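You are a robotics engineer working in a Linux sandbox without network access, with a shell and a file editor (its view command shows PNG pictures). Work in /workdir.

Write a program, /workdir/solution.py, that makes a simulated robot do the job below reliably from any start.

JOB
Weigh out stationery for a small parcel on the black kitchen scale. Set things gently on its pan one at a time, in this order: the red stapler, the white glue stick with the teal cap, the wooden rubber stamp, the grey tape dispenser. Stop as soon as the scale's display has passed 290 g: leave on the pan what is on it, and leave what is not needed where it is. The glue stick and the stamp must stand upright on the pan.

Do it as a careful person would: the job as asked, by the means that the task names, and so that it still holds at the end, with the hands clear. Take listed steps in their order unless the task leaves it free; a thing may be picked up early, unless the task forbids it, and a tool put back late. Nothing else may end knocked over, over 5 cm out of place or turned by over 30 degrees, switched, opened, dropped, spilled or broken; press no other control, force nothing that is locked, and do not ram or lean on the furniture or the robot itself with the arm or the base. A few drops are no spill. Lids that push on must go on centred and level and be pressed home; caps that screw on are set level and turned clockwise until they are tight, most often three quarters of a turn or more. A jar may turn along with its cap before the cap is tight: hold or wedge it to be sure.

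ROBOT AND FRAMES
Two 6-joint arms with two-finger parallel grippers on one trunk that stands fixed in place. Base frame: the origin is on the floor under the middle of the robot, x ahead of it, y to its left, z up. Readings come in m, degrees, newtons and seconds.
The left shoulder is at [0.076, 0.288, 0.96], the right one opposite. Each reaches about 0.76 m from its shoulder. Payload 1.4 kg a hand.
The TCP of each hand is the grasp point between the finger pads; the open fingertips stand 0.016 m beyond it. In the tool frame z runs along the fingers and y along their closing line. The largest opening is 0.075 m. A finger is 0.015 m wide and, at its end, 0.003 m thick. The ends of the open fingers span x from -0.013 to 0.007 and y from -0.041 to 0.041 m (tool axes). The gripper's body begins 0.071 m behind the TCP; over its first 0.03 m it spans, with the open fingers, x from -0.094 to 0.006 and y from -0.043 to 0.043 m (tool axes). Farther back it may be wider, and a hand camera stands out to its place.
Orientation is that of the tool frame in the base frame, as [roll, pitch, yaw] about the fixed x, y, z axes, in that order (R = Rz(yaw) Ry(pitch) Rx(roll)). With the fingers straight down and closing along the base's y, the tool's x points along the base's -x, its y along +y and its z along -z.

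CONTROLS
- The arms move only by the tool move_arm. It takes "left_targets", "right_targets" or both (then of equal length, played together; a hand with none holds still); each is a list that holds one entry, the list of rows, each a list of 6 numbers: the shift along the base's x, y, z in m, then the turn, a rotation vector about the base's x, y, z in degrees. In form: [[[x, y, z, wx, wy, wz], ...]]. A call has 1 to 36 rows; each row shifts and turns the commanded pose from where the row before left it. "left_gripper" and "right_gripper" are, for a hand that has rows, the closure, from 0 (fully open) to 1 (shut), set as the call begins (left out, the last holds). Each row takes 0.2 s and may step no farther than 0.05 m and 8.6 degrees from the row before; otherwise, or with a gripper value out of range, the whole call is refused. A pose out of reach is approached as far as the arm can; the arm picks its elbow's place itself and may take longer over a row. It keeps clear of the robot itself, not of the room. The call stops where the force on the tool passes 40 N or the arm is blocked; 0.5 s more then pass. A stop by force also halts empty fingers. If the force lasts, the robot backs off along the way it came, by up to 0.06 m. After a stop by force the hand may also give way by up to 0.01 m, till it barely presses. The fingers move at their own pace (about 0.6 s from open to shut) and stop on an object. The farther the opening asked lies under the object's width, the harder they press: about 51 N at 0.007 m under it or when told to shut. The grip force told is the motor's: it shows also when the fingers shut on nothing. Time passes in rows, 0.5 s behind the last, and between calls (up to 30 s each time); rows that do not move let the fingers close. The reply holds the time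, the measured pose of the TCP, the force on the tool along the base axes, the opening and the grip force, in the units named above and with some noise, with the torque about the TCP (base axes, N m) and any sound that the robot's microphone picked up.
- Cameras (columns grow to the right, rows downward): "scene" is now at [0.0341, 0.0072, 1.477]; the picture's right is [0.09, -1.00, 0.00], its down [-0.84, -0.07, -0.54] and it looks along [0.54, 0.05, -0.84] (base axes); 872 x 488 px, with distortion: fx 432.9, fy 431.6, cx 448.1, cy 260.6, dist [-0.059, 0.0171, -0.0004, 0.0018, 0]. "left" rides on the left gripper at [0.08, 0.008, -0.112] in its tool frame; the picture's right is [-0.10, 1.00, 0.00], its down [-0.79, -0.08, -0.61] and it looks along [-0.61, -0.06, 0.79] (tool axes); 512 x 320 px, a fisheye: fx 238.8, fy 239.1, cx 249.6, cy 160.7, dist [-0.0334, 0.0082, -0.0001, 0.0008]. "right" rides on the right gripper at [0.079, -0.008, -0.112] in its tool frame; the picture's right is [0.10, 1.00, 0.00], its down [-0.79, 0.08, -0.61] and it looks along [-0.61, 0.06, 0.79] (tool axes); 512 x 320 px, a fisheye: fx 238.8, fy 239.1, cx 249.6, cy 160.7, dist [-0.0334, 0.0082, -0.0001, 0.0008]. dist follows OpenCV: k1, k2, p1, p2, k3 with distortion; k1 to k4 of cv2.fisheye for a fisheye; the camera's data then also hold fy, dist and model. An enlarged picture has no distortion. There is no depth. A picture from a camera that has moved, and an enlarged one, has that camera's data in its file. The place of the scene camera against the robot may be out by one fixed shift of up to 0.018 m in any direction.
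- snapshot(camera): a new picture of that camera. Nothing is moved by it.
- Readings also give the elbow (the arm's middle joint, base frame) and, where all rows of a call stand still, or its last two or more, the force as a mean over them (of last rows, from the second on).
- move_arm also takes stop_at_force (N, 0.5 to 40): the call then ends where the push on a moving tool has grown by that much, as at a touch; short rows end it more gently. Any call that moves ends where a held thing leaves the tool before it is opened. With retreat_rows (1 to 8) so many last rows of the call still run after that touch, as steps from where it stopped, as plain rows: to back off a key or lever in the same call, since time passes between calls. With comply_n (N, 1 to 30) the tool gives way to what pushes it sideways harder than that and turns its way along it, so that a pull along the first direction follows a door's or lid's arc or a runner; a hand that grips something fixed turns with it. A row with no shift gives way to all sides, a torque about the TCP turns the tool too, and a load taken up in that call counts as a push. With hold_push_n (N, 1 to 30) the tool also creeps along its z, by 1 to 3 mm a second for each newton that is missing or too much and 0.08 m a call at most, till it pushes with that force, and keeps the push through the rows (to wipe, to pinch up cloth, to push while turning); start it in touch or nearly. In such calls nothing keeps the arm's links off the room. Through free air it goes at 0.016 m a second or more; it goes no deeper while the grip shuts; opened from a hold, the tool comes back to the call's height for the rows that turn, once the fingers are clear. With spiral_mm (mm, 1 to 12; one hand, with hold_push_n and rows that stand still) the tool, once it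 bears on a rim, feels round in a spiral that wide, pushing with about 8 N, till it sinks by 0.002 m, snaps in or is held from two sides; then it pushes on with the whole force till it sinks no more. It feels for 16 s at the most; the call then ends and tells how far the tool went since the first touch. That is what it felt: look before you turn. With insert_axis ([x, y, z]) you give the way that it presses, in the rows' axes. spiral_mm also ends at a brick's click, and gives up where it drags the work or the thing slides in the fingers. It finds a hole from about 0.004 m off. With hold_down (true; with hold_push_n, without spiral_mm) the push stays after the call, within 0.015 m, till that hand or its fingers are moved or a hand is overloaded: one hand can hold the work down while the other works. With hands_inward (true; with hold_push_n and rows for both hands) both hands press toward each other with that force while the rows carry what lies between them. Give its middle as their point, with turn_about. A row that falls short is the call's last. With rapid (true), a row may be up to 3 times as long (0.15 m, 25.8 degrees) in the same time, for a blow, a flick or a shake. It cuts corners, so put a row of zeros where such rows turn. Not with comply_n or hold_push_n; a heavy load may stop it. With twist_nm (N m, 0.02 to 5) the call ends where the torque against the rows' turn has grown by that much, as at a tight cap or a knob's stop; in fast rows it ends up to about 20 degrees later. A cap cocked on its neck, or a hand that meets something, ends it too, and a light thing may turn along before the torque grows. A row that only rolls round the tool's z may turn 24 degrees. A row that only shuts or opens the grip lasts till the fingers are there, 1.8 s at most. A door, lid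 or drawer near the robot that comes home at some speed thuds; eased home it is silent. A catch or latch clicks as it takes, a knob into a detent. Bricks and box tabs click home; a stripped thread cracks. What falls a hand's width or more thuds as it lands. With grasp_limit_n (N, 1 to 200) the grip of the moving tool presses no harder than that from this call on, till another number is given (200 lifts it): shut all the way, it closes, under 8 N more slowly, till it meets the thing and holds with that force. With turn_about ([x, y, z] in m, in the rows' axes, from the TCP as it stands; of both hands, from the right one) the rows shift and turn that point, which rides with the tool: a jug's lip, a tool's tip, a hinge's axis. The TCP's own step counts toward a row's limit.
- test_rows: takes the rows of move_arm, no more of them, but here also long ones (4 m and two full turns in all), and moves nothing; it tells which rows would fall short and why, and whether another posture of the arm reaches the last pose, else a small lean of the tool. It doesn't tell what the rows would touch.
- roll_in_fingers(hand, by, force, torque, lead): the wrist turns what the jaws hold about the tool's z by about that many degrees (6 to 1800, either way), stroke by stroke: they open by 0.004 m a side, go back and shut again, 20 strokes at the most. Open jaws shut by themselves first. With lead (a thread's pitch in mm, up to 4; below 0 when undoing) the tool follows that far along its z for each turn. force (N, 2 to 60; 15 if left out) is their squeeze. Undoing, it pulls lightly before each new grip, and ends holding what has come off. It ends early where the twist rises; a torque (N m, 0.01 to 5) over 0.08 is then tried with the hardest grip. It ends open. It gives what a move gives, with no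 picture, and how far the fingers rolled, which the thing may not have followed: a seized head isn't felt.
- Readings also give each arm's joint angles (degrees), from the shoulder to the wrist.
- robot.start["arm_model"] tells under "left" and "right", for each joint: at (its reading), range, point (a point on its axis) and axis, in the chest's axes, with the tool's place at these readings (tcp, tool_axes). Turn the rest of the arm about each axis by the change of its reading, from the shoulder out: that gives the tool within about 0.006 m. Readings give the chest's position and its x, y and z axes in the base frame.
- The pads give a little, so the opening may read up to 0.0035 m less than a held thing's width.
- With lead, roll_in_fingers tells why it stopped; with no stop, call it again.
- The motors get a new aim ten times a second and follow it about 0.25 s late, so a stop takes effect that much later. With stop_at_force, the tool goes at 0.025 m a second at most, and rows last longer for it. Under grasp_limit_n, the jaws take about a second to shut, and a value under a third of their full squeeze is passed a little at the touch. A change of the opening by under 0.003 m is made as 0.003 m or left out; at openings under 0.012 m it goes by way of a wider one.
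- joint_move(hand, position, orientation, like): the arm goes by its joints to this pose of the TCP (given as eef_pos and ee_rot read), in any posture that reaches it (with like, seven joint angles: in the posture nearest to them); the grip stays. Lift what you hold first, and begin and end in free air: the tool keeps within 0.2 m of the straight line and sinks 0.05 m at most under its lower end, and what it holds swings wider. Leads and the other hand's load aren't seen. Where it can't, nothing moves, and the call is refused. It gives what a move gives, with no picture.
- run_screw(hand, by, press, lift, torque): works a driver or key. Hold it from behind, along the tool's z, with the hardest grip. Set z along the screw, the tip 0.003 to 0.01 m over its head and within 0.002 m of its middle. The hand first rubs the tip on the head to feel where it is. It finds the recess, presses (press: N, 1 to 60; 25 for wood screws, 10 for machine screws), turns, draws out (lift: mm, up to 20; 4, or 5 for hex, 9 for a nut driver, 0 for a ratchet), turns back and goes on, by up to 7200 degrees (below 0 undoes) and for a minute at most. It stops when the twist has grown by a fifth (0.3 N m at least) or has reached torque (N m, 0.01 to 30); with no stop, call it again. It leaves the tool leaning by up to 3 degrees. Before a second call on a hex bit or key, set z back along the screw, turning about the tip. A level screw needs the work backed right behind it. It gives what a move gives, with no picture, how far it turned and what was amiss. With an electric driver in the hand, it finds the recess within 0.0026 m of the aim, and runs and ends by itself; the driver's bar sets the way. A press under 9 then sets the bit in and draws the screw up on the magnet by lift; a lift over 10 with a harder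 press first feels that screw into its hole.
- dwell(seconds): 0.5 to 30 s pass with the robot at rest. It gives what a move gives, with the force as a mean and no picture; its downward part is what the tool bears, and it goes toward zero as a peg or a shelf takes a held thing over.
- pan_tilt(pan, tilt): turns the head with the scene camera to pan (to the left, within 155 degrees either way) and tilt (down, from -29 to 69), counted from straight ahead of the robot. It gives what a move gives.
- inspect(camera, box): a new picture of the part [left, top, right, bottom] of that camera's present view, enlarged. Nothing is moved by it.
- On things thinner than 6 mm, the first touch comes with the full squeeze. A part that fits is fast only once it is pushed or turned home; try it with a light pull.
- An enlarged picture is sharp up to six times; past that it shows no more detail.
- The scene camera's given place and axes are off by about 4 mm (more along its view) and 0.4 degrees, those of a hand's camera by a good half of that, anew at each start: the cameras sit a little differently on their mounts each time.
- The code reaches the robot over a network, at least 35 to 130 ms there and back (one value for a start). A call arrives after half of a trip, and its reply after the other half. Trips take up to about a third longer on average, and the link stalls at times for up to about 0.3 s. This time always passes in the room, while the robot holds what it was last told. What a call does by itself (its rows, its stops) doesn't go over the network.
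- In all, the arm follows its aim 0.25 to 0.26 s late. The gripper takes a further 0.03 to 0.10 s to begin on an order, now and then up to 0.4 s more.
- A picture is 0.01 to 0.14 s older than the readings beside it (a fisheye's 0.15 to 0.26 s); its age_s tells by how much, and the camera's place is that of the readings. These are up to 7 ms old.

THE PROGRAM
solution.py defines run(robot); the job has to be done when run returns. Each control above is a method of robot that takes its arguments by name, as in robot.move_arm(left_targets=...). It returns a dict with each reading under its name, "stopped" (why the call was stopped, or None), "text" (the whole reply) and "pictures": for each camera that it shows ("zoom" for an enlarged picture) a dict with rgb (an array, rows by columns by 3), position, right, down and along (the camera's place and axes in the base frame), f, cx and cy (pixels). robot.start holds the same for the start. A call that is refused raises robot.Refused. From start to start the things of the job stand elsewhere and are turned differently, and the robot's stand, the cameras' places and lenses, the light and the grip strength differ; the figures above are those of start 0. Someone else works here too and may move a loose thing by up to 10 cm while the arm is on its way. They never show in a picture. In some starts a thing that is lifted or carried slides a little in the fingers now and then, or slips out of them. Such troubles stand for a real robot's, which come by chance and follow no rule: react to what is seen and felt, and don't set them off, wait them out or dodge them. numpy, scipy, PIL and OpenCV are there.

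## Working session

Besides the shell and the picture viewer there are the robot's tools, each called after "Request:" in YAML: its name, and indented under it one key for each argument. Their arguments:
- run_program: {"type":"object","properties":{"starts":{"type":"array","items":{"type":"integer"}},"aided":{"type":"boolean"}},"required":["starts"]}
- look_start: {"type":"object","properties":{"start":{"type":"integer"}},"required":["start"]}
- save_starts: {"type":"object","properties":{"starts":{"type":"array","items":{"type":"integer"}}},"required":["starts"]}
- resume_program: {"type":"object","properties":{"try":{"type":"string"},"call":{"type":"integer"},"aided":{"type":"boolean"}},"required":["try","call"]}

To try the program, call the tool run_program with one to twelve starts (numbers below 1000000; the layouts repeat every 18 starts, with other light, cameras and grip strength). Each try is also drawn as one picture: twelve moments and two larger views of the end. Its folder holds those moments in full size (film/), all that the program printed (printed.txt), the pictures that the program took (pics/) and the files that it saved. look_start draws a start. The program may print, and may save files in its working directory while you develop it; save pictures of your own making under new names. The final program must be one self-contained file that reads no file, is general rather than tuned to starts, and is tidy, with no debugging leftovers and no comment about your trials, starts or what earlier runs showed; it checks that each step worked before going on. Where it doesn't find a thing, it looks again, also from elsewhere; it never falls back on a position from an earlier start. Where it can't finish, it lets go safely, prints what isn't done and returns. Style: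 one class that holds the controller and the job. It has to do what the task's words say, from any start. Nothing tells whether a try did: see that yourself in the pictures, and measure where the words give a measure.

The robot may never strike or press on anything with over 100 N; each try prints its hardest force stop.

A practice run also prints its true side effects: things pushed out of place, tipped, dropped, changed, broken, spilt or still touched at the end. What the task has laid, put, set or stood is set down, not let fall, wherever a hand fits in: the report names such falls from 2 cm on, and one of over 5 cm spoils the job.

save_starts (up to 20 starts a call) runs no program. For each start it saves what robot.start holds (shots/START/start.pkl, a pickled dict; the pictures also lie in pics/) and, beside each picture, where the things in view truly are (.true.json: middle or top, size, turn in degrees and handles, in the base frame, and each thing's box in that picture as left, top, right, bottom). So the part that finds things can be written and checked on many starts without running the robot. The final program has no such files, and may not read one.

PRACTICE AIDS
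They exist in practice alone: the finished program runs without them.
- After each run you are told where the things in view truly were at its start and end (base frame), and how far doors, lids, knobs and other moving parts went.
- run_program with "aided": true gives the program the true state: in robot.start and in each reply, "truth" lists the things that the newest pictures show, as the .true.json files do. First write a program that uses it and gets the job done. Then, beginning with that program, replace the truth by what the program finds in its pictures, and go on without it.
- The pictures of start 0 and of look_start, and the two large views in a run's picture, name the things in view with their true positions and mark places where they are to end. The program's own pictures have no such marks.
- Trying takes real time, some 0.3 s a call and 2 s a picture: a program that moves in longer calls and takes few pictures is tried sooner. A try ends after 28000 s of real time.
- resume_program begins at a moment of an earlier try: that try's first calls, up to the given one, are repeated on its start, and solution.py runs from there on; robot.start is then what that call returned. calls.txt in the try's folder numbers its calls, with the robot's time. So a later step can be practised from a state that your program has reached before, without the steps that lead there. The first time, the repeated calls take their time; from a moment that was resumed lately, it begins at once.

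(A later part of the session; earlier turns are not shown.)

```bash
cd /workdir && cat src/head.py
```

```text
"""Weigh out stationery on a kitchen scale until its display has passed the limit.

Things are found by fitting their outlines to the pictures. The scale, as the head camera
sees it, fixes the world frame; each arm learns its own errors by looking at the scale.
"""
from itertools import chain

import cv2
import numpy as np
from scipy.linalg import block_diag
from scipy.ndimage import gaussian_filter1d, maximum_filter1d
from scipy.spatial.transform import Rotation

# ---------------------------------------------------------------- geometry
# A pose is a 4 x 4 matrix. A step is a shift and a rotation vector (m, rad)
# along the base axes, about the pose's own origin. Most helpers take stacks.

UP = np.array([0.0, 0.0, 1.0])


def pose(position=(0, 0, 0), rotation=np.eye(3)):
    position = np.asarray(position, float)
    result = np.zeros(np.broadcast_shapes(position.shape[:-1], rotation.shape[:-2]) + (4, 4))
    result[..., :3, :3], result[..., :3, 3], result[..., 3, 3] = rotation, position, 1
    return result


def turn(axes, degrees):
    degrees = np.asarray(degrees, float)
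    if len(axes) == 1 and degrees.ndim:
        degrees = degrees[:, None]
    return Rotation.from_euler(axes, degrees, degrees=True).as_matrix()


def pointing(heading, tilt):
    """Tool orientation with the fingers down, tipped forward by tilt toward heading (degrees)."""
    return turn('z', heading) @ turn('y', 180 - np.asarray(tilt))


def inverse(T):
    back = np.swapaxes(T[..., :3, :3], -1, -2)
    return pose(-(back @ T[..., :3, 3:])[..., 0], back)


def apply(T, points):
    return np.asarray(points) @ np.swapaxes(T[..., :3, :3], -1, -2) + T[..., None, :3, 3]


def stepped(T, step):
    return pose(T[..., :3, 3] + step[..., :3], Rotation.from_rotvec(step[..., 3:]).as_matrix() @ T[..., :3, :3])


def step_between(A, B):
    rotation = Rotation.from_matrix(B[..., :3, :3] @ np.swapaxes(A[..., :3, :3], -1, -2))
    return np.concatenate([B[..., :3, 3] - A[..., :3, 3], rotation.as_rotvec()], axis=-1)


def apart(A, B):
    """One figure (m) for how far two poses differ; a degree counts as 1.3 mm."""
    return np.linalg.norm(step_between(A, B) * [1, 1, 1, 0.075, 0.075, 0.075], axis=-1)


def raised(T, height):
    return pose(T[..., :3, 3] + np.multiply.outer(height, UP), T[..., :3, :3])


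def lean(T):
    """Degrees by which a pose's z leans from the vertical."""
    return np.degrees(np.arccos(np.clip(T[..., 2, 2], -1, 1)))


def bearing(vector):
    return np.degrees(np.arctan2(vector[..., 1], vector[..., 0]))


def unit(vector):
    return vector / (np.linalg.norm(vector, axis=-1, keepdims=True) + 1e-12)


def dot(a, b):
    return (a * b).sum(axis=-1)


def subdivided(path, pace):
    """A path of poses with so many put in between that no step is longer than pace (m)."""
    pieces = [path[:1]]
    for start, step in zip(path, step_between(path[:-1], path[1:])):
        count = 1 + int(max(np.linalg.norm(step[:3]), 0.3 * np.linalg.norm(step[3:])) / pace)
        pieces.append(stepped(start, np.outer(np.arange(1, count + 1) / count, step)))
    return np.concatenate(pieces)


def as_rows(path):
    return (step_between(path[:-1], path[1:]) * np.r_[1, 1, 1, np.degrees([1, 1, 1])]).tolist()


def combinations(*values):
    return [grid.ravel() for grid in np.meshgrid(*values, indexing='ij')]


def spread(across, up, tilt, yaw):
    """Standard deviations of a step, from mm and degrees."""
    return np.r_[np.array([across, across, up]) / 1000, np.radians([tilt, tilt, yaw])]


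# ------------------------------------------------------------------ shapes
# A shape is a list of convex parts, (colour, corner points), stacked along z; the first
# part has the colour that the thing is known by. The builders take millimetres.

def lathe(*profile):
    """Round part from (radius, height) pairs."""
    angle = np.radians(np.arange(0, 360, 15))
    return np.vstack([np.c_[r * np.cos(angle), r * np.sin(angle), np.full(24, z)] for r, z in profile]) / 1000


def slab(half_x, half_y, corner, *heights, x=0):
    """Part with a rounded rectangle for its plan."""
    angle = np.radians([start + along for start in range(0, 360, 90) for along in (1, 23, 45, 67, 89)])
    rim = np.c_[np.cos(angle), np.sin(angle)]
    plan = corner * rim + np.sign(rim) * [half_x - corner, half_y - corner] + [x, 0]
    return np.vstack([np.c_[plan, np.full(20, z)] for z in heights]) / 1000


def loft(*sections):
    """Long part from (x, half width, bottom, top, radius of the upper corners) sections."""
    arc = np.radians([0, 30, 60, 90])
    half = np.vstack([np.c_[np.full(5, x), np.r_[w, w - r + r * np.cos(arc)], np.r_[low, top - r + r * np.sin(arc)]]
                      for x, w, low, top, r in sections])
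    return np.vstack([half, half * [1, -1, 1]]) / 1000


def corners(shape):
    return np.vstack([points for _, points in shape])


def middle(shape):
    return (corners(shape).min(axis=0) + corners(shape).max(axis=0)) / 2


def resting(shape, T, floor):
    """T raised or lowered until the shape's lowest point is at the height floor."""
    return raised(T, floor - apply(T, corners(shape))[..., 2].min(axis=-1))


def lattice(shape):
    """Points at most 20 mm apart on the top and bottom of the box round a shape."""
    low, high = corners(shape).min(axis=0), corners(shape).max(axis=0)
    counts = np.r_[np.ceil((high - low)[:2] / 0.02).astype(int) + 1, 2]
    return np.column_stack(combinations(*map(np.linspace, low, high, counts)))


def fingers(opening):
    tip = [(6.5, 0, 16), (6.5, 3.2, 16), (-6, 0, 15.5)]
    waist = [(7.5, 0, -10), (7.5, 6.4, -10), (-24.5, 0, -10)]
    root = [(7.5, 22.3, -49), (7.5, 24.5, -60), (7.5, 0, -60), (-58, 0, -60)]
    return [('dark', (np.array(part) / 1000 + [0, opening / 2, 0]) * [1, side, 1])
            for part in (tip + waist, waist + root) for side in (1, -1)]


PALM = slab(50, 43, 5, -101, -71, x=-44)
BALL = lathe((500, -850), (1000, 0), (500, 850))


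def hand_spheres(opening):
    """Centres (tool frame) and radii of spheres that cover the hand and its camera."""
    finger = np.array([(3, 1, 12, 4), (-5, 1, 12, 4), (2, 2, -2, 5), (-13, 2, -2, 5), (0, 4, -20, 7), (-22, 4, -20, 8),
                       (-4, 10, -45, 13), (-34, 8, -45, 13), (-5, 12, -64, 14), (-48, 12, -64, 16)]) / 1000
    finger[:, 1] += opening / 2
    body = np.array([(-22, 20, -98, 30), (-66, 20, -98, 30), (-22, -20, -98, 30), (-66, -20, -98, 30),
                     (-44, 0, -150, 48), (42, 0, -135, 20), (87, 0, -121, 30)]) / 1000
    spheres = np.vstack([finger, finger * [1, -1, 1, 1], body])
    return spheres[:, :3], spheres[:, 3]


def prism(points, yaw=0):
    """The upright eight-sided prism round some points: side normals, their distances, top."""
    angles = np.radians(yaw + np.arange(0, 360, 45))
    normals = np.array([np.cos(angles), np.sin(angles)])
    return normals, (points[:, :2] @ normals).max(axis=0), points[:, 2].max()


def clearance(points, radii, prisms):
    """Least gap between each set of spheres and the prisms."""
    least = np.full(points.shape[:-2], np.inf)
    for normals, distances, top in prisms:
        beside, above = (points[..., :2] @ normals - distances).max(axis=-1), points[..., 2] - top
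        gap = np.where((beside > 0) & (above > 0), np.hypot(beside, above), np.maximum(beside, above))
        least = np.minimum(least, (gap - radii).min(axis=-1))
    return least


def lift_needed(points, radii, prisms):
    """How far each set of spheres has to rise to pass over the prisms that are in its way."""
    most = np.full(points.shape[:-2], -np.inf)
    for normals, distances, top in prisms:
        beside = (points[..., :2] @ normals - distances).max(axis=-1) - radii
        most = np.maximum(most, np.where(beside < SIDE_GAP, top + radii - points[..., 2], -np.inf).max(axis=-1))
    return most


def crowding(gap):
    """What a gap between the robot and its surroundings costs in a plan."""
    return np.where(gap > 0.007, (np.maximum(0.025 - gap, 0) / 0.008) ** 2, np.inf)


# ----------------------------------------------------------------- the job

LIMIT = 290
ORDER = ('stapler', 'glue stick', 'rubber stamp', 'tape dispenser')
SCALE = 'scale'
ROUNDS = 16     # of looking and fetching, the failed ones included

# The scale's frame: origin on the desk under its middle, x away from the display.
DISPLAY = [('light', slab(12, 30, 0, 19.5, x=-86))]
PAN_TOP = 0.018
PAN_MIDDLE, PAN_HALF = np.array([0.018, 0]), np.array([0.07, 0.073])

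# A 'murky' part blends into its own shadow, so edges against it are not used.
SHAPES = {
    SCALE: [('dark', slab(109.5, 84.5, 19.5, 18)), *DISPLAY, ('murky', slab(107.5, 82.5, 19.5, 0))],
    'stapler': [('red', loft((-71.6, 6.8, 48.3, 56.8, 1.5), (-65, 15.5, 48.5, 57.4, 2), (-40, 17.8, 49.2, 60.9, 6.6),
                             (10, 17.8, 43.4, 55.4, 5), (60, 17, 34.9, 44.9, 6), (67.2, 15.5, 31.4, 42.9, 8.5))),
                (None, slab(75, 19, 8, 0, 12))],
    'glue stick': [('teal', lathe((12.6, 59.2), (12.7, 95.2), (11.5, 97))),
                   ('light', lathe((12.4, 20.6), (12.4, 59.2))), (None, lathe((12.4, 16), (12.4, 20.6))),
                   ('light', lathe((11.6, 0), (11.6, 16)))],
    'rubber stamp': [('wood', lathe((7.6, 37), *((16.1 * np.cos(a), 62 + 16.1 * np.sin(a))
                                                 for a in np.radians([-25, -12, 0, 12, 25, 40, 55, 70, 85])))),
                     ('wood', lathe((8.5, 18), (7.6, 37))),
                     ('wood', np.vstack([slab(30.8, 14.9, 2.6, 6.7, 16.4), slab(29.1, 13.2, 2, 18)])),
                     (None, slab(29, 13.5, 1, 0, 6.7))],
    'tape dispenser': [('tape', loft(*((24.8 + 33.1 * np.cos(a), 9.6, 33, 38.4 + 33.1 * np.sin(a), 0)
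                                       for a in np.radians(np.arange(0, 181, 15))))),
                       ('tape', loft((-68.3, 9.6, 55.8, 55.8, 0), (20, 9.6, 71.3, 71.3, 0))),
                       (None, slab(75, 29, 6, 0, 33))],
}

# How a thing may lie: turns about its x, then its y.
ATTITUDES = {SCALE: [(0, 0)], 'stapler': [(0, 0), (90, 0), (-90, 0)], 'glue stick': [(0, 0), (90, 0)],
             'rubber stamp': [(0, 0), (90, 0), (0, 112)], 'tape dispenser': [(0, 0)]}

# grip: where the fingers take it, and leeway: how far below that if it lies; width: across the grip;
# force: of the grip (N); stands: it has a round grip and must end upright; swing: degrees by which it
# may turn against the pads; touch: grams that show it has landed; places: on the pan, roomy and tight.
HANDLING = {
    'stapler': dict(grip=(0, 0, 0.042), leeway=0, width=0.036, force=60, stands=False, swing=0.7, touch=100,
                    places=((0.02, -0.04), (0.018, -0.06))),
    'glue stick': dict(grip=(0, 0, 0.072), leeway=0.05, width=0.025, force=35, stands=True, swing=0.7, touch=15,
                       places=((0.055, 0.03), (-0.042, -0.01))),
    'rubber stamp': dict(grip=(0, 0, 0.061), leeway=0, width=0.032, force=35, stands=True, swing=3, touch=15,
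                         places=((-0.005, 0.036), (0.058, -0.01))),
    'tape dispenser': dict(grip=(0, 0, 0.024), leeway=0, width=0.058, force=60, stands=False, swing=0.7, touch=250,
                           places=((0.018, 0.06), (0.018, 0.06))),
}


# A long thing on its side is taken lightly by its upper half, rolled up to this lean, and let down on its base.
ON_SIDE = dict(width=0.056, force=25)
RIGHTING_LEAN = 32
BACK_OFF = pose((0, 0, -0.07))


def on_side(name, T):
    return not HANDLING[name]['stands'] and lean(T) > 45


def grip_point(name, T):
    """Where to take a thing that lies as T says, in its own frame."""
    return middle(SHAPES[name]) + 0.01 * T[2, :3] if on_side(name, T) else np.array(HANDLING[name]['grip'])


def grasps_of(name, T):
    """Tool poses that take a thing with a level closing line, and how awkward each is."""
    stands = HANDLING[name]['stands']
    if stands and lean(T) < 30:
        headings, leeways = np.arange(-180, 180, 15), 0
    else:
        headings = bearing(T[:3, 2 if stands else 0]) + np.array([0, 180])
        leeways = np.unique(np.linspace(0, HANDLING[name]['leeway'], 3))
    tilts = np.arange(-15, 36, 5) if on_side(name, T) else np.arange(-60, 61, 5)
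    heading, tilt, short, leeway = combinations(headings, tilts, (0, 0.005, 0.009), leeways)
    rotations = pointing(heading, tilt)
    grips = apply(T, grip_point(name, T) - np.outer(leeway, UP))
    grasps = pose(grips - short[:, None] * rotations[..., 2], rotations)
    return grasps, ((tilt - 22) / 20) ** 2 + short / 0.003 + leeway / 0.025


def on_pan(name, T, slack):
    """Whether a thing at T, in the scale's frame, lies well on the pan."""
    centre, rim = (abs(apply(T, points)[..., :2] - PAN_MIDDLE) for points in ([middle(SHAPES[name])], lattice(SHAPES[name])))
    overhang = 0 if HANDLING[name]['stands'] else np.array([0.012, 0.006])
    return (centre < PAN_HALF - 0.012 + slack).all(axis=(-2, -1)) & (rim < PAN_HALF + overhang + slack).all(axis=(-2, -1))


# --------------------------------------------------------------- the robot

HANDS = {'left': 1, 'right': -1}
FULL_OPENING = 0.075
BODY = [prism(slab(155, 450, 0, 865))] + [prism(lathe((60, 1000)) + [0.06, 0.3 * side, 0]) for side in (1, -1)]
HEAD_POSES = ((-10, 58), (25, 55), (-35, 55))
USUAL_DESK_HEIGHT = 0.75
WORK_AREA = np.array([(0.2, -0.62), (0.74, 0.5)])
TRAVEL_HEIGHT = 0.16    # of the empty hand over the desk, clear of everything on it
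CARRY_HEIGHT = 0.018    # of a carried thing over what it passes: low, should it slip out
SIDE_GAP = 0.013        # between a carried thing and what it passes
STAGE = 10              # waypoints between two looks at a carried thing
LEAST_BEND = 12         # of the elbow, in degrees
DRAG = np.radians([0.1, 0.52, 0.32, 0.28, 0.2, 0.2])    # by which friction makes each joint trail its command

# The arms' errors: an offset of each joint, a shift of the whole arm, and a rest that goes with the posture.
OFFSET_VARIANCE = np.r_[np.full(6, np.radians(3)), np.full(3, 0.01)] ** 2
REST_VARIANCE = spread(3, 3, 0.4, 0.4) ** 2


def posture(arm, T):
    """Angles, points and axes of the six joints that put the tool at T."""
    wrist, finger = apply(T, [arm['wrist']])[..., 0, :], T[..., :3, 2]
    out = unit((wrist - arm['base']) * [1, 1, 0])
    side = np.cross(UP, out)
    link = unit(finger - side * dot(finger, side)[..., None])
    shoulder, fourth = arm['base'] + arm['lengths'][0] * out, wrist - arm['lengths'][3] * link
    upper, fore = arm['lengths'][1:3]
    chord, span = unit(fourth - shoulder), np.linalg.norm(fourth - shoulder, axis=-1, keepdims=True)
    along = np.clip((upper ** 2 - fore ** 2 + span ** 2) / (2 * span), -upper, upper)
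    elbow = shoulder + along * chord + np.sqrt(upper ** 2 - along ** 2) * np.cross(chord, side)
    pitches = [np.arctan2(dot(part, out), part[..., 2]) for part in (elbow - shoulder, fourth - elbow, link)]
    fifth = np.cross(link, side)
    angles = [np.arctan2(out[..., 1], out[..., 0]), pitches[0], pitches[1] - pitches[0], pitches[2] - pitches[1],
< truncated lines 329-346 >
...m['play'] = np.radians(np.ptp(ranges, axis=1)) / 2
    return arm


def wrapped(angle):
    return (angle + np.pi) % (2 * np.pi) - np.pi


def error_modes(arm, T):
    """Joint angles at T, and the tool's steps for an offset of each joint and a shift of the whole arm."""
    angles, points, axes = posture(arm, T)
    modes = np.concatenate([np.cross(axes, T[..., None, :3, 3] - points), axes], axis=-1)
    shifts = np.broadcast_to(np.eye(3, 6), modes.shape[:-2] + (3, 6))
    return wrapped(angles - arm['middle']), np.concatenate([modes, shifts], axis=-2)


def likeness(angles, others):
    """How alike the remaining errors of two postures are."""
    return np.exp(-0.5 * ((angles[..., None, :] - others) ** 2).sum(axis=-1) / 0.45 ** 2)


def explain(sightings):
    """Fits an arm's errors to sightings, each (angles, modes, error, covariance), leaving out those that clash."""
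    angles, modes, errors, covariances = map(np.array, zip(*sightings))
    modes = np.hstack(modes)
    precision = np.linalg.inv(modes.T * OFFSET_VARIANCE @ modes + block_diag(*covariances)
                              + np.kron(likeness(angles, angles), np.diag(REST_VARIANCE)))
    weights = (precision @ errors.ravel()).reshape(-1, 6)
    blocks = precision.reshape(len(weights), 6, -1, 6)
    surprises = [weight @ np.linalg.solve(blocks[k, :, k], weight) for k, weight in enumerate(weights)]
    if max(surprises) > 50 and len(sightings) > 1:
        return explain([sighting for k, sighting in enumerate(sightings) if k != np.argmax(surprises)])
    return dict(sightings=sightings, offsets=OFFSET_VARIANCE * (modes @ weights.ravel()), angles=angles,
                rests=REST_VARIANCE * weights)


# ---------------------------------------------------------------- pictures

# hue and its tolerance, least saturation, and the mix of linear R, G, B that is high inside
COLOURS = {'red': (0, 15, 0.33, (1, -1, 0)), 'teal': (186, 25, 0.25, (-1, 0.5, 0.5)),
           'wood': (30, 11, 0.28, (1, 0, -1)), 'tape': (51, 10, 0.22, (0, 1, -1))}


def desk_white(rgb):
    """Colour of the bright, neutral surface that fills much of a picture."""
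    some = rgb[::4, ::4].reshape(-1, 3).astype(np.float32)
    some = some[np.ptp(some, axis=1) <= 0.3 * some.max(axis=1)]
    return np.median(some[some.sum(axis=1) >= np.percentile(some.sum(axis=1), 70)], axis=0)


def layers(rgb, white):
    """For each colour, a picture of two channels: its tone and its mask."""
    balanced = rgb.astype(np.float32) / white
    linear = balanced ** 2.2
    hue, saturation, value = cv2.split(cv2.cvtColor(cv2.GaussianBlur(balanced, (0, 0), 1), cv2.COLOR_RGB2HSV))
    grey = linear.mean(axis=2)
    found = {'dark': (-grey, (value < 0.58) & (value < 1.08 * cv2.GaussianBlur(value, (0, 0), 4))),
             'light': (linear.min(axis=2), value * (1 - saturation) > 0.47)}
    for colour, (usual, tolerance, least, mix) in COLOURS.items():
        mask = (abs((hue - usual + 180) % 360 - 180) < tolerance) & (saturation > least) & (saturation * value > 0.07)
        found[colour] = (linear @ np.float32(mix), mask)
    return {colour: np.dstack([tone, cv2.GaussianBlur(mask.astype(np.float32), (0, 0), 0.8)])
            for colour, (tone, mask) in found.items()}


def camera_pose(picture):
    axes = np.transpose([picture['right'], picture['down'], picture['along']])
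    return pose(picture['position'], Rotation.from_matrix(axes).as_matrix())


def box_round(lens, camera, points):
    """The box in a camera's own, distorted picture that holds some points."""
    local = apply(inverse(camera), points)
    off_axis = np.linalg.norm(local[:, :2], axis=1, keepdims=True)
    radius = np.minimum(np.arctan2(off_axis, local[:, 2:]), 1.1)
    if lens.get('model') != 'fisheye':
        radius = np.tan(radius)
    pixels = unit(local[:, :2]) * radius * (1 + lens['dist'][0] * radius ** 2) * lens['f'] + [lens['cx'], lens['cy']]
    size = np.array(lens['rgb'].shape[1::-1])
    low = np.clip(pixels.min(axis=0), 0, size - 40)
    return np.r_[low, np.clip(pixels.max(axis=0), low + 39, size - 1)].astype(int).tolist()


def project(view, points):
    local = apply(inverse(view['camera']), points)
    return local[:, :2] / np.maximum(local[:, 2:], 0.01) * view['f'] + view['centre']


def sample(image, pixels):
    return cv2.remap(image, pixels.astype(np.float32), None, cv2.INTER_LINEAR, borderMode=cv2.BORDER_REPLICATE)


def paint(canvas, pixels, value):
    hull = cv2.convexHull(np.round(np.clip(pixels, -4000, 4000) * 4).astype(np.int32))
    cv2.fillConvexPoly(canvas, hull, value, shift=2)


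def behind(view, parts):
    """The view with the distance, for each pixel, up to which none of these convex parts is in the way."""
    free = np.full(view['rgb'].shape[:2], 9, np.float32)
    distances = [np.linalg.norm(points - view['camera'][:3, 3], axis=1).min() for points in parts]
    for k in np.argsort(distances)[::-1]:
        paint(free, project(view, parts[k]), distances[k])
    return dict(view, free=cv2.erode(free, np.ones((5, 5))))


def colour_spots(view, shape, floor):
    """The likeliest places of a shape in the work area, going by patches of its colour."""
    colour, points = shape[0]
    cell = 0.005
    x, y = np.mgrid[tuple(slice(low - 0.1, high + 0.1, cell) for low, high in WORK_AREA.T)]
    grid = np.stack([x, y, np.full_like(x, floor + points[:, 2].mean() / 2)], axis=-1)
    pixels = project(view, grid.reshape(-1, 3)).reshape(*x.shape, 2)
    shown = ((pixels > 0) & (pixels < view['rgb'].shape[1::-1])).all(axis=-1)
    mask = np.float32(sample(view['layers'][colour], pixels)[..., 1] * shown)
    size = 0.35 * np.median(np.ptp(points, axis=0)) / cell
    patches = cv2.GaussianBlur(mask, (0, 0), size) - cv2.GaussianBlur(mask, (0, 0), 2.5 * size)
    patches *= ((grid[..., :2] > WORK_AREA[0]) & (grid[..., :2] < WORK_AREA[1])).all(axis=-1)
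    peaks = (patches > 0.08) & (patches == cv2.dilate(patches, np.ones((15, 15))))
    return grid[peaks][np.argsort(-patches[peaks])[:4]]


def outline(view, shape, T):
    """Points along the colour edges that a shape shows: place, outward normal, colour, and whether in sight."""
    eye = apply(inverse(T), [view['camera'][:3, 3]])[0, 2]
    parts = sorted(shape, key=lambda part: -max(part[1][:, 2].min() - eye, eye - part[1][:, 2].max(), 0))
    labels = np.zeros(view['free'].shape, np.uint8)
    places, normals, owners = [], [], []
    for label, (colour, points) in enumerate(parts, 1):
        points = apply(T, points)
        pixels = project(view, points)
        paint(labels, pixels, label)
        if colour in view['layers']:
            first = cv2.convexHull(pixels.astype(np.float32), returnPoints=False).ravel()
            second = np.roll(first, -1)
            sides = pixels[second] - pixels[first]
            lengths = np.linalg.norm(sides, axis=1) + 1e-9
            ends = np.cumsum(lengths)
            at = np.arange(0.1, ends[-1], max(3, ends[-1] / 150))
            side = np.searchsorted(ends, at)
            share = ((ends[side] - at) / lengths[side])[:, None]
            places.append(points[first[side]] * share + points[second[side]] * (1 - share))
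            normals.append(sides[side, ::-1] * [1, -1] / lengths[side, None])
            owners.append(np.full(len(at), label))
    places, normals, owners = np.vstack(places), np.vstack(normals), np.concatenate(owners)
    pixels = project(view, places)
    limit = np.array(labels.shape[::-1]) - 1
    within, beyond = (np.clip(np.round(pixels + way * normals), 0, limit).astype(int).T for way in (-1.5, 2.5))
    colours = np.array([''] + [colour or '' for colour, _ in parts])
    ground = colours[labels[beyond[1], beyond[0]]]
    shown = (labels[within[1], within[0]] == owners) & (ground != colours[owners]) & (ground != 'murky')
    in_sight = (pixels > 4).all(axis=1) & (pixels < limit - 4).all(axis=1)
    in_sight &= np.linalg.norm(places - view['camera'][:3, 3], axis=1) < view['free'][beyond[1], beyond[0]]
    return places[shown], normals[shown], colours[owners][shown], in_sight[shown]


def edges(view, pixels, normals, colours, reach):
    """How far out along each normal its colour ends (pixels), and how clear that edge is (0 to 1)."""
    along = np.arange(-reach - 3, reach + 3.1, 0.5)
    offsets, clear = np.zeros(len(pixels)), np.zeros(len(pixels))
    for colour in np.unique(colours):
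        own = colours == colour
        profile = sample(view['layers'][colour], pixels[own, None] + along[:, None] * normals[own, None])
        drop = -gaussian_filter1d(profile[..., 0], 2, axis=1, order=1)
        mask = profile[..., 1]
        gate = np.maximum(mask[:, :-12], mask[:, 3:-9]) * (1 - np.minimum(mask[:, 9:-3], mask[:, 12:]))
        gate *= (drop[:, 6:-6] >= np.maximum(drop[:, 5:-7], drop[:, 7:-5]))
        contrast = drop[:, 6:-6] / (abs(profile[:, 6:-6, 0]) + 0.02)
        best = np.argmax(contrast * gate * np.exp(-0.5 * (along[6:-6] / reach) ** 2), axis=1)
        rows = np.arange(len(best))
        before, peak, after = (drop[rows, best + 6 + k] for k in (-1, 0, 1))
        fraction = np.clip(0.5 * (before - after) / np.minimum(before - 2 * peak + after, -1e-9), -1, 1)
        offsets[own] = along[best + 6] + 0.5 * fraction
        clear[own] = gate[rows, best] * np.clip(contrast[rows, best] / 0.12, 0, 1)
    return offsets, clear


def pixels_per_metre(view, T):
    return view['f'] / max(apply(inverse(view['camera']), [T[:3, 3]])[0, 2], 0.05)


def align(view, shape, T, reach):
    """Slides a shape over the picture by up to reach (m) onto its colours; gives a score and the pose."""
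    places, normals, colours, in_sight = outline(view, shape, T)
    if in_sight.sum() < 10:
        return 0, T
    scale = pixels_per_metre(view, T)
    pitch = max(1.5, reach * scale / 14)
    shifts = np.mgrid[-14:15, -14:15].reshape(2, -1).T * pitch
    pixels, score = project(view, places), np.zeros(len(shifts))
    for colour in np.unique(colours[in_sight]):
        own = in_sight & (colours == colour)
        spots, out = pixels[own] + shifts[:, None], normals[own] * (pitch + 1.5)
        layer = view['layers'][colour]
        score += (sample(layer, spots - out) - sample(layer, spots + out))[..., 1].sum(axis=1)
    best = np.argmax(score * (1 - 0.1 * np.linalg.norm(shifts, axis=1) / (14 * pitch)))
    return score[best] / len(places), pose(T[:3, 3] + view['camera'][:3, :2] @ shifts[best] / scale, T[:3, :3])


def fit(view, shape, T, expected, doubt):
    """Fits a shape's outline to the picture, starting at T, with the belief (expected, doubt).

    Gives the pose, the share of the outline that is visible, the share and the amount of that
    which match, and what the picture alone says: a step from the pose and its covariance.
    """
    scale = pixels_per_metre(view, T)
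    for reach in (12, 9, 6, 4, 3, 3):
        places, normals, colours, in_sight = outline(view, shape, T)
        if in_sight.sum() < 10:
            return dict(pose=T, visible=0, match=0, support=0)
        places, normals, colours = places[in_sight], normals[in_sight], colours[in_sight]
        offsets, clear = edges(view, project(view, places), normals, colours, reach)
        local = apply(inverse(view['camera']), places)
        slope = np.c_[normals, -(normals * local[:, :2]).sum(1) / local[:, 2]] * view['f'] / local[:, 2:]
        slope = slope @ view['camera'][:3, :3].T
        slope = np.c_[slope, np.cross(places - T[:3, 3], slope)]
        noise = np.hypot(0.4, 0.0003 * scale)
        step = np.zeros(6)
        for _ in range(5):
            misses = offsets - slope @ step
            weights = clear / (1 + (misses / (noise * reach / 3)) ** 2) * 25 / len(in_sight) / noise ** 2
            normal, pull = slope.T @ (slope * weights[:, None]), slope.T @ (weights * offsets)
            step = np.linalg.solve(normal + np.diag(doubt ** -2), pull + step_between(T, expected) / doubt ** 2)
        T = stepped(T, step)
    covariance = np.linalg.inv(normal + np.diag(spread(100, 100, 60, 60) ** -2))
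    hits = np.minimum(2 * clear, 1) * np.exp(-0.5 * (misses / (2 * noise)) ** 2)
    telling = colours == shape[0][0]
    return dict(pose=T, visible=in_sight.mean(), match=hits @ telling / (telling.sum() + 1), support=hits.sum(),
                step=covariance @ (pull - normal @ step), covariance=covariance)


def follow(view, shape, T, doubt, reach):
    """Fits a shape that is believed to be at T, or within reach (m) of it."""
    fits = [fit(view, shape, start, T, doubt) for start in (T, align(view, shape, T, reach)[1])]
    return fit(view, shape, max(fits, key=lambda seen: seen['support'])['pose'], T, doubt)


DIGITS = """
..+##+.. ..+##+.. ..####+. .+####+. ....##+. .######. ..+###+. +######+ .+####+. .+###+..
.+#####. .+###+.. .######. .######. ...+##+. .##++++. .+#####. +######+ .##++##. .#####+.
.##..##. .#++#+.. +##..##+ +##..##+ ...###+. .##..... .##..++. .....##. +##..+#+ +##..##.
+#+..+#+ .+.+#+.. .....##+ .....##+ ..+#+#+. +##+++.. +#+..... ....+#+. .##..+#+ +#+..+#+
+#+..+#+ ...+#+.. ....+##. ...++#+. .+#++#+. +#####+. +#+###+. ....##.. .+#++#+. +#+..##+
+#+..+#+ ...+#+.. ...+##+. ...###+. .##.+#+. +##++##+ +##++##+ ...+#+.. .+####+. .##++##+
+#+..+#+ ...+#+.. ..+##+.. ...++##+ +#+.+#+. .....+#+ +##..+#+ ...##... +##..+#+ .+###+#+
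+#+..+#+ ...+#+.. .+##+... .+...+#+ ######## .....+#+ +##..+#+ ..+##... +#+..+#+ .....+#+
.##..##. ...+#+.. .##+.... +#+..+#+ ++++###+ +#+..##+ .##..+#+ ..+#+... +#+..+#+ .++..##.
.+####+. .+#####+ +######+ .######+ ....+#+. +######. .+#####. ..##+... .##++##+ .#####+.
..+##+.. +######+ +######+ .+####+. ....+#+. .+###+.. ..+###+. ..+#+... .+####+. .+###+..
"""
GLYPHS = np.array([['.+#'.index(mark) for row in DIGITS.split()[digit::10] for mark in row] for digit in range(10)])


def read_number(face):
    """The number before the unit on a straightened display, or None where it isn't plain."""
    ink = (1 - face / np.maximum(cv2.blur(cv2.dilate(face, np.ones((21, 21))), (21, 21)), 1))[4:-4, 6:-6]
    solid = ink > 0.5 * np.percentile(ink, 98)
    columns = np.flatnonzero(solid.sum(axis=0) > 1)
    if len(columns) < 40:
        return None
    left, right = columns[0], columns[np.argmax(np.diff(columns))] + 1
    rows = np.flatnonzero(solid[:, left:right].sum(axis=1) > 1)
    if len(rows) < 30 or abs(left + columns[-1] - ink.shape[1]) > 16:
        return None
    height = rows[-1] + 1 - rows[0]
    count, margin = max(1, round((right - left) / (0.78 * height) + 0.12)), round(0.05 * height)
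    strip = ink[rows[0]:rows[-1] + 1, max(0, left - margin):right + margin]
    cells = np.hsplit(cv2.resize(strip, (8 * count, 11), interpolation=cv2.INTER_AREA), count)
    scores = np.corrcoef([cell.ravel() for cell in cells], GLYPHS)[:count, count:]
    second, best = np.sort(scores, axis=1)[:, -2:].T
    if not (best.min() > 0.78 and (best - second).min() > 0.07):
        return None
    return int(''.join(map(str, scores.argmax(axis=1))))
```

```bash
cd /workdir && sed -n 286,416p src/cls.py
```

```text
    def pose_costs(self, hand, name, tools):
        """What it costs to come straight down into these tool poses, the fingers just clear of the thing."""
        costs = self.strain(hand, tools, 2 if self.held else 7) + 0.3 * self.strain(hand, self.above(hand, tools), 1)
        opening, fine = self.handling(name)['width'] + 0.013, costs < np.inf
        costs[fine] += crowding(self.room(hand, name, tools[fine], opening))
        return costs

    def strain(self, hand, tools, least):
        """How awkward tool poses are for an arm; infinite with fewer than least degrees to spare."""
        arm = self.arms[hand]
        angles = posture(arm, self.as_read(hand, tools))[0]
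        spare = np.degrees((arm['play'] - abs(wrapped(angles - arm['middle']))).min(axis=-1))
        spare = np.minimum(spare, 0.6 * (np.degrees(angles[..., 2]) - LEAST_BEND))
        return np.where(spare > least, (np.maximum(25 - spare, 0) / 10) ** 2, np.inf)

    def spheres(self, hand, tools, opening):
        """Centres and radii of spheres that cover the hand and the outer part of its arm."""
        centres, radii = hand_spheres(opening)
        _, points, axes = posture(self.arms[hand], tools)
        shoulder, elbow, fourth, wrist = np.moveaxis(points[..., 1:5, :], -2, 0)
        crank = elbow + 0.06 * np.cross(unit(fourth - elbow), axes[..., 1, :])
        arm = np.stack([*np.linspace(shoulder, elbow, 6)[3:], *np.linspace(crank, fourth, 6),
                        wrist + 0.045 * axes[..., 4, :]], axis=-2)
        return np.concatenate([apply(tools, centres), arm], axis=-2), np.r_[radii, np.full(10, 0.045)]

    def obstacles(self, name):
        """Prisms round the robot's body and round the things, but for the scale and the one named."""
        prisms = list(BODY)
        for other, T in self.poses.items():
            if other not in (name, SCALE):
                shape = SHAPES[other]
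                parts = [points for _, points in shape] if HANDLING[other]['stands'] else [corners(shape)]
                prisms += [prism(apply(T, points), bearing(T[:3, 0])) for points in parts]
        return prisms

    def floors(self):
        scale = self.poses[SCALE]
        return [prism(apply(scale, corners(SHAPES[SCALE])), bearing(scale[:3, 0])), prism(apply(scale, lathe((2000, 0))))]

    def room(self, hand, name, tools, opening):
        """The gap round the robot at these tool poses; it may come nearer to the floors than to the things."""
        spheres = self.spheres(hand, tools, opening)
        return np.minimum(clearance(*spheres, self.obstacles(name)), clearance(*spheres, self.floors()) + 0.005)

    def hides_display(self, hand, tools):
        centres, radii = self.spheres(hand, tools, 0.04)
        display = apply(self.poses[SCALE], [middle(DISPLAY)])[0]
        off_line = np.linalg.norm(np.cross(centres - display, unit(self.head[:3, 3] - display)), axis=-1)
        return (off_line < radii + 0.025).any(axis=-1)

    def widest_opening(self, hand, name, tool):
        openings = np.minimum(self.handling(name)['width'] + np.array([0.05, 0.035, 0.024, 0.018, 0.013]), FULL_OPENING)
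        gaps = [min(self.room(hand, name, tool, opening), 0.012) for opening in openings]
        return openings[np.argmax(np.round(gaps, 3))]

    def above(self, hand, tools):
        """Tool poses moved to where the hand passes over everything, and drawn in where the arm is stretched."""
        centres, radii = hand_spheres(FULL_OPENING)
        tools = raised(tools, self.desk + TRAVEL_HEIGHT - (apply(tools, centres)[..., 2] - radii).min(axis=-1))
        points = posture(self.arms[hand], self.as_read(hand, tools))[1]
        span = points[..., 3, :] - points[..., 1, :]
        excess = np.linalg.norm(span, axis=-1, keepdims=True) - 0.96 * sum(self.arms[hand]['lengths'][1:3])
        return pose(tools[..., :3, 3] - np.maximum(excess, 0) * unit(span) * [1, 1, 0], tools[..., :3, :3])

    def in_reach(self, hand, name, grasp, route):
        """Whether the arm can come down to a grasp, follow a route and get away again."""
        waypoints = [self.above(hand, grasp), grasp, *route[::-(1 + len(route) // 28)][::-1]]
        if self.is_sideways(name):
            waypoints.append(route[-1] @ BACK_OFF)
        rows = as_rows(np.array([self.aims[hand], *self.as_read(hand, np.array(waypoints))]))
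        return 'fall short' not in self.robot.test_rows(**{f'{hand}_targets': [rows]})['text']

    # --------------------------------------------------------------- seeing

    def look(self, camera, around=None):
        """An enlarged picture round some points, or else of all that matters to that camera."""
        lens = self.lenses[camera]
        place = self.head if camera == 'scene' else self.tool(camera) @ self.mounts[camera]
        if around is not None:
            box = box_round(lens, place, around)
        elif camera == 'scene':
            box = box_round(lens, place, np.column_stack(combinations(*WORK_AREA.T, [self.desk, self.desk + 0.1])))
        else:
            box = (np.tile(lens['rgb'].shape[1::-1], 2) * [0.2, 0, 0.78, 0.72]).astype(int).tolist()
        picture = self.robot.inspect(camera=camera, box=box)['pictures']['zoom']
        if camera == 'scene':
            place = camera_pose(picture)
            robot = [centre + radius * BALL for hand in HANDS
                     for centre, radius in zip(*self.spheres(hand, self.tool(hand), self.reading[f'{hand}_grip_width']))]
        else:
            parts = [points for _, points in fingers(self.reading[f'{camera}_grip_width'])] + [PALM]
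            robot = [apply(self.tool(camera), points) for points in parts]
        return dict(name=camera, camera=place, f=picture['f'], centre=np.array([picture['cx'], picture['cy']]),
                    rgb=picture['rgb'], layers=layers(picture['rgb'], desk_white(picture['rgb'])), robot=robot)

    def sight_of(self, view, name):
        """The view, marked with what may hide a thing."""
        others = [apply(T, points) for other, T in self.poses.items() if other not in {name, SCALE} | self.lost
                  for _, points in SHAPES[other]]
        return behind(view, view['robot'] + others)

    def turn_head(self, pan, tilt):
        self.robot.pan_tilt(pan=pan, tilt=tilt)
        self.head = camera_pose(self.robot.snapshot(camera='scene')['pictures']['scene'])

    def survey(self):
        if SCALE in self.lost:
            self.turn_head(*HEAD_POSES[0])
        self.review(self.look('scene'), SHAPES)

    def review(self, view, names):
        """Checks that things are where they were, and looks for those that aren't."""
        for name in SHAPES:
            if name in names and name not in self.lost:
                seen = follow(self.sight_of(view, name), SHAPES[name], self.poses[name], spread(6, 2, 0.7, 3), 0.01)
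                if seen['visible'] > 0.4 and (seen['match'] < 0.4 or apart(seen['pose'], self.poses[name]) > 0.009):
                    self.lost.add(name)
            if name in names and name in self.lost and (name == SCALE or SCALE in self.poses):
                self.find(view, name)

    def find(self, view, name):
        """Looks closely at the patches of a thing's colour, those near its last place first."""
        spots = colour_spots(view, SHAPES[name], self.desk)
        if name in self.poses:
            spots = spots[np.argsort(np.linalg.norm(spots - self.poses[name][:3, 3], axis=1))]
        least = 0.5 if name in self.poses else 0.3      # a faint sight is better than none, to keep clear of
        size, best, found = np.ptp(corners(SHAPES[name]), axis=0).max(), 0.72 * least, None
        for spot in spots:
            if best < 0.65:
                close = self.look('scene', spot + (0.6 * size + 0.06) * BALL) if view['name'] == 'scene' else view
                seen = self.recognise(self.sight_of(close, name), name, spot)
```

```bash
cd /workdir && sed -n 312,352p src/head.py; cat src/debug.py; cat src/inject.py; cat src/plots.py; cat dev/ed.py
```

```text
REST_VARIANCE = spread(3, 3, 0.4, 0.4) ** 2


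def posture(arm, T):
    """Angles, points and axes of the six joints that put the tool at T."""
    wrist, finger = apply(T, [arm['wrist']])[..., 0, :], T[..., :3, 2]
    out = unit((wrist - arm['base']) * [1, 1, 0])
    side = np.cross(UP, out)
    link = unit(finger - side * dot(finger, side)[..., None])
    shoulder, fourth = arm['base'] + arm['lengths'][0] * out, wrist - arm['lengths'][3] * link
    upper, fore = arm['lengths'][1:3]
    chord, span = unit(fourth - shoulder), np.linalg.norm(fourth - shoulder, axis=-1, keepdims=True)
    along = np.clip((upper ** 2 - fore ** 2 + span ** 2) / (2 * span), -upper, upper)
    elbow = shoulder + along * chord + np.sqrt(upper ** 2 - along ** 2) * np.cross(chord, side)
    pitches = [np.arctan2(dot(part, out), part[..., 2]) for part in (elbow - shoulder, fourth - elbow, link)]
    fifth = np.cross(link, side)
    angles = [np.arctan2(out[..., 1], out[..., 0]), pitches[0], pitches[1] - pitches[0], pitches[2] - pitches[1],
              np.arcsin(np.clip(dot(finger, side), -1, 1)),
              np.arctan2(dot(T[..., :3, 0], np.cross(finger, fifth)), dot(T[..., :3, 0], fifth))]
    return (np.stack(angles, axis=-1), np.stack([arm['base'] + 0 * out, shoulder, elbow, fourth, wrist, wrist], axis=-2),
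            np.stack([UP + 0 * out, side, side, side, fifth, finger], axis=-2))


def describe_arm(model, chest):
    """Link lengths and joint ranges, the latter in the angles of posture(), from the robot's arm model."""
    at, ranges, points, axes = (np.delete(model[key], 2, axis=0) for key in ('at', 'range', 'point', 'axis'))
    points = points + chest
    tool = pose(np.add(model['tcp'], chest), Rotation.from_matrix(np.transpose(model['tool_axes'])).as_matrix())
    base = np.r_[points[0, :2], points[1, 2]]
    wrist = points[5] + axes[5] * dot(points[4] - points[5], axes[5])
    arm = dict(base=base, wrist=apply(inverse(tool), [wrist])[0],
               lengths=np.linalg.norm(np.diff([base, *points[1:4], wrist], axis=0), axis=1))
    angles, _, own_axes = posture(arm, tool)
    arm['middle'] = angles + np.sign(dot(axes, own_axes)) * np.radians(ranges.mean(axis=1) - at)
    arm['play'] = np.radians(np.ptp(ranges, axis=1)) / 2
    return arm


def wrapped(angle):
    return (angle + np.pi) % (2 * np.pi) - np.pi



# ---- debugging tail (not part of the final program)
import pickle, time, traceback
np.set_printoptions(precision=1, suppress=True, linewidth=200)
LOG = open('log.txt', 'w'); RECORD = []; STATE = dict(w=None, n=0, truth={})
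def log(*a):
    print('%6.1f' % STATE['w'].reading.get('clock', 0), *a, file=LOG, flush=True)
def mm(step): return '[%s | %s]' % (' '.join('%.1f' % v for v in step[:3] * 1000), ' '.join('%.1f' % v for v in np.degrees(step[3:])))
def brief(T):
    return '(%.3f %.3f %.3f yaw %.0f lean %.1f)' % (*T[:3, 3], bearing(T[:3, 0]), lean(T))
def name_of(shape):
    if shape is DISPLAY: return 'display'
    for n, s in SHAPES.items():
        if s is shape or (len(s) == len(shape) and s[0][0] == shape[0][0] and len(s[0][1]) == len(shape[0][1])): return n
    return 'fingers'
_follow = follow
def follow(view, shape, T, doubt, reach):
    seen = _follow(view, shape, T, doubt, reach)
    if not STATE.get('quiet'):
        log('    fit #%d %s %s m%.2f v%.2f s%.0f' % (view['id'], view['name'], name_of(shape), seen['match'], seen['visible'], seen['support']), mm(step_between(T, seen['pose'])))
        RECORD.append(dict(id=view['id'], camera=view['camera'], what=name_of(shape), shape=shape, T=T, doubt=doubt, reach=reach, pose=seen['pose'], match=seen['match'],
                           free=cv2.imencode('.png', np.uint16(np.minimum(view['free'], 9) * 1000))[1]))
    return seen
VIEWS = {}; MOVES = []
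class Spy:
    def __init__(s, robot): s.r = robot; s.start = robot.start; s.Refused = robot.Refused
    def __getattr__(s, k):
        f = getattr(s.r, k)
        def call(**a):
            r = f(**a); STATE['n'] += 1
            for t in r.get('truth') or []: STATE['truth'][t['name']] = t
            if k == 'test_rows' and 'fall short' in r['text']: log('   test_rows', r['text'][:200])
            if k == 'move_arm': MOVES.append((a, {x: y for x, y in r.items() if x not in ('truth', 'text', 'pictures')}, STATE['w'].held))
            if r.get('stopped'): log('   STOPPED', r['stopped'])
            return r
        return call
class Debug(Weigher):
    def look(s, camera, around=None):
        v = super().look(camera, around); v['id'] = STATE['n']
        VIEWS[v['id']] = {k: x for k, x in v.items() if k not in ('layers', 'robot')}
        VIEWS[v['id']].update(poses=dict(s.poses), desk=s.desk, rgb=cv2.imencode('.png', v['rgb'])[1], robot=v['robot'])
        return v
    def versus(s, name):
        t, S = STATE['truth'].get(name), STATE['truth'].get('kitchen scale')
        if not t or not S or name not in s.poses or 'yaw' not in t: return ''
        own = apply(s.poses[name], [middle(SHAPES[name])])[0] - s.poses[SCALE][:3, 3]
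        return 'vs truth %s yaw %.0f tilt %s' % ((own - t['centre'] + S['centre'])[:2] * 1000, (bearing(s.poses[name][:3, 0]) - t['yaw'] + 180) % 360 - 180, t.get('tilt'))
    def recognise(s, view, name, spot):
        STATE['quiet'] = True; seen = super().recognise(view, name, spot); STATE['quiet'] = False
        log('   recognise #%d %s at %s m%.2f v%.2f s%.0f' % (view['id'], name, np.round(spot * 1000), seen['match'], seen['visible'], seen['support']), brief(seen['pose']))
        RECORD.append(dict(id=view['id'], camera=view['camera'], what=name, shape=SHAPES[name], spot=spot, pose=seen['pose'], match=seen['match'],
                           free=cv2.imencode('.png', np.uint16(np.minimum(view['free'], 9) * 1000))[1]))
        return seen
    def find(s, view, name):
        super().find(view, name); log('  find', name, 'LOST' if name in s.lost else s.versus(name))
    def plan(s, name):
        t = time.process_time(); hand, g = super().plan(name)
        head = bearing(np.cross(g[:3, 1], UP))
        log('PLAN', name, hand, brief(s.poses[name]), 'heading %.0f tilt %.0f' % (head, np.degrees(np.arctan2(g[:3, 2] @ turn('z', head)[:, 0], -g[2, 2]))), '%.1fs' % (time.process_time() - t))
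        return hand, g
    def plan_carrying(s, hand, name, goal):
        goal, route = super().plan_carrying(hand, name, goal)
        log('  carry', brief(s.poses[name]), s.versus(name), '-> scale', brief(inverse(s.poses[SCALE]) @ goal), len(route), 'top %.0f' % (1000 * (apply(route @ s.hold, corners(SHAPES[name]))[..., 2].min(1).max() - s.desk)))
        return goal, route
    def move(s, hand, waypoints, pace=0.033, catch_up=1.0, rest=1, **o):
        try: super().move(hand, waypoints, pace, catch_up, rest, **o)
        finally:
            log('   move', hand, len(waypoints), np.round(s.tool(hand)[:3, 3] * 1000), 'miss', mm(step_between(s.aims[hand], s.read_pose(hand))), 'w %.1f f %.0f' % (s.reading[hand + '_grip_width'] * 1000, s.reading[hand + '_grip_force']), 'F', s.reading[hand + '_force'])
    def sight_scale(s, view, hand, read, doubt, reach):
        before = s.error_at(hand, read); super().sight_scale(view, hand, read, doubt, reach)
        log('   sight', hand, len(s.errors[hand]['sightings']) if s.errors[hand] else 0, 'error', mm(s.error_at(hand, read)), 'change', mm(s.error_at(hand, read) - before))
    def calibrate(s):
        old = {h: m.copy() for h, m in s.mounts.items()}; todo = not all(s.errors.values()); super().calibrate()
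        if todo: log('MOUNTS', [(s.mounts[h] - old[h])[:3, 3] * 1000 for h in HANDS], [np.degrees(s.errors[h]['offsets'][:6]) for h in HANDS])
    def read_display(s, camera):
        STATE['quiet'] = False; g = super().read_display(camera); log('   display', camera, g); return g
    def spot(s, view, name):
        super().spot(view, name); log('  spot', brief(s.poses[name]), s.versus(name))
for _n in ('take', 'deliver', 'lower', 'release', 'survey', 'make_sure_of', 'close_in'):
    def _wrap(n):
        def f(s, *a):
            log(n.upper(), *[x for x in a if isinstance(x, str)])
            try: return getattr(Weigher, n)(s, *a)
            except RuntimeError as e: log('!!', n, e); raise
        return f
    setattr(Debug, _n, _wrap(_n))
def run(robot):
    w = STATE['w'] = Debug(Spy(robot))
    try: w.run()
    except Exception: traceback.print_exc(file=LOG); raise
    finally:
        log('END cpu %.0f' % time.process_time()); pickle.dump((VIEWS, RECORD), open('views.pkl', 'wb'))
        pickle.dump((MOVES, {x: y for x, y in robot.start.items() if x != 'pictures'}), open('moves.pkl', 'wb'))


# ---- practice only: stage troubles, to try the recovery
import os, json
def edge_distance(w, T, name):
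    c = apply(inverse(w.poses[SCALE]) @ T, [middle(SHAPES[name])])[..., 0, :2]
    return (abs(c) - [0.1095, 0.0845]).max(axis=-1)
class Staged(Debug):
    plot = []
    def due(s, kind, name=None):
        for p in s.plot:
            if p[0] == kind and (name is None or p[1] == name):
                s.plot.remove(p); log('STAGED', p); return p
    def plan_carrying(s, hand, name, goal):
        goal, route = super().plan_carrying(hand, name, goal)
        p = s.due('drop', name) or s.due('topple', name) or s.due('fail', name)
        if p:
            route = subdivided(route, 0.002); d = edge_distance(s, route @ s.hold, name)
            k = int(np.argmax(d < p[2])) if (d < p[2]).any() else len(d) - 1
            s.move(hand, route[list(range(0, k, 6)) + [k]], pace=0.012)
            if p[0] == 'fail': raise RuntimeError('staged failure')
            if p[0] == 'topple':
                T = s.tool(hand) @ s.hold; tool = s.tool(hand)
                R = Rotation.from_rotvec(np.radians(p[3]) * tool[:3, 1] + np.radians(p[4]) * np.cross(tool[:3, 1], UP)).as_matrix()
                G = resting(SHAPES[name], pose(tool[:3, 3], R) @ pose(-tool[:3, 3]) @ T, s.floor_under(name, T) + 0.01)
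                s.settle(hand, G @ inverse(s.hold), pace=0.012)
            s.held = None; s.lost.add(name); s.open(hand, 0.075)
            raise RuntimeError('staged slip')
        return goal, route
    def take(s, name):
        p = s.due('moved', name)
        if p:
            T = s.poses[p[2]]; s.poses[p[2]] = pose(T[:3, 3] + [p[3], p[4], 0], turn('z', p[5]) @ T[:3, :3])
        return super().take(name)
    def close_in(s, hand, name, grasp):
        return super().close_in(hand, name, grasp)
    def read_display(s, camera):
        return None if camera == 'scene' and ['blind'] in s.plot else super().read_display(camera)
    def find(s, view, name):
        if view['name'] == 'scene' and ['hide', name] in s.plot and name not in s.begun[:-1] and not s.__dict__.get('shown'): return
        super().find(view, name)
        if ['hide', name] in s.plot and name not in s.lost: s.shown = True
def run(robot):
    global LIMIT
    w = STATE['w'] = Staged(Spy(robot))
    key = '%.4f' % sum(robot.start['left_eef_pos'] + robot.start['right_eef_pos'])
    log('CWD', os.getcwd(), key)
    digits = ''.join(c if c.isdigit() else ' ' for c in os.getcwd().split('start')[-1]).split() if 'start' in os.getcwd() else []
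    w.plot = list(PLOTS[int(digits[0]) // 18 % len(PLOTS)] if digits else PLOTS[int(robot.start['pictures']['scene']['rgb'].sum()) % len(PLOTS)])
    print('staged', w.plot)
    if ['limit'] in w.plot: LIMIT = 400
    try: w.run()
    except Exception: traceback.print_exc(file=LOG); raise
    finally:
        log('END cpu %.0f' % time.process_time()); pickle.dump((VIEWS, RECORD), open('views.pkl', 'wb'))
PLOTS = [
 [['drop', 'stapler', 0.004], ['topple', 'glue stick', -0.04, 0, 35]],
 [['drop', 'stapler', 0.012], ['hide', 'rubber stamp']],
 [['drop', 'stapler', -0.006], ['topple', 'rubber stamp', -0.03, 40, 0]],
 [['drop', 'stapler', 0.016], ['topple', 'glue stick', -0.03, -30, 0]],
]
class Ed:
    def __init__(s,p): s.p=p; s.s=open(p).read()
    def rep(s,a,b,n=1):
        assert s.s.count(a)==n,(s.s.count(a),a); s.s=s.s.replace(a,b)
    def between(s,a,b,new):
        assert s.s.count(a)==1,(s.s.count(a),a); i=s.s.index(a); j=s.s.index(b,i+1); s.s=s.s[:i]+new+s.s[j:]
    def save(s): open(s.p,'w').write(s.s)
```

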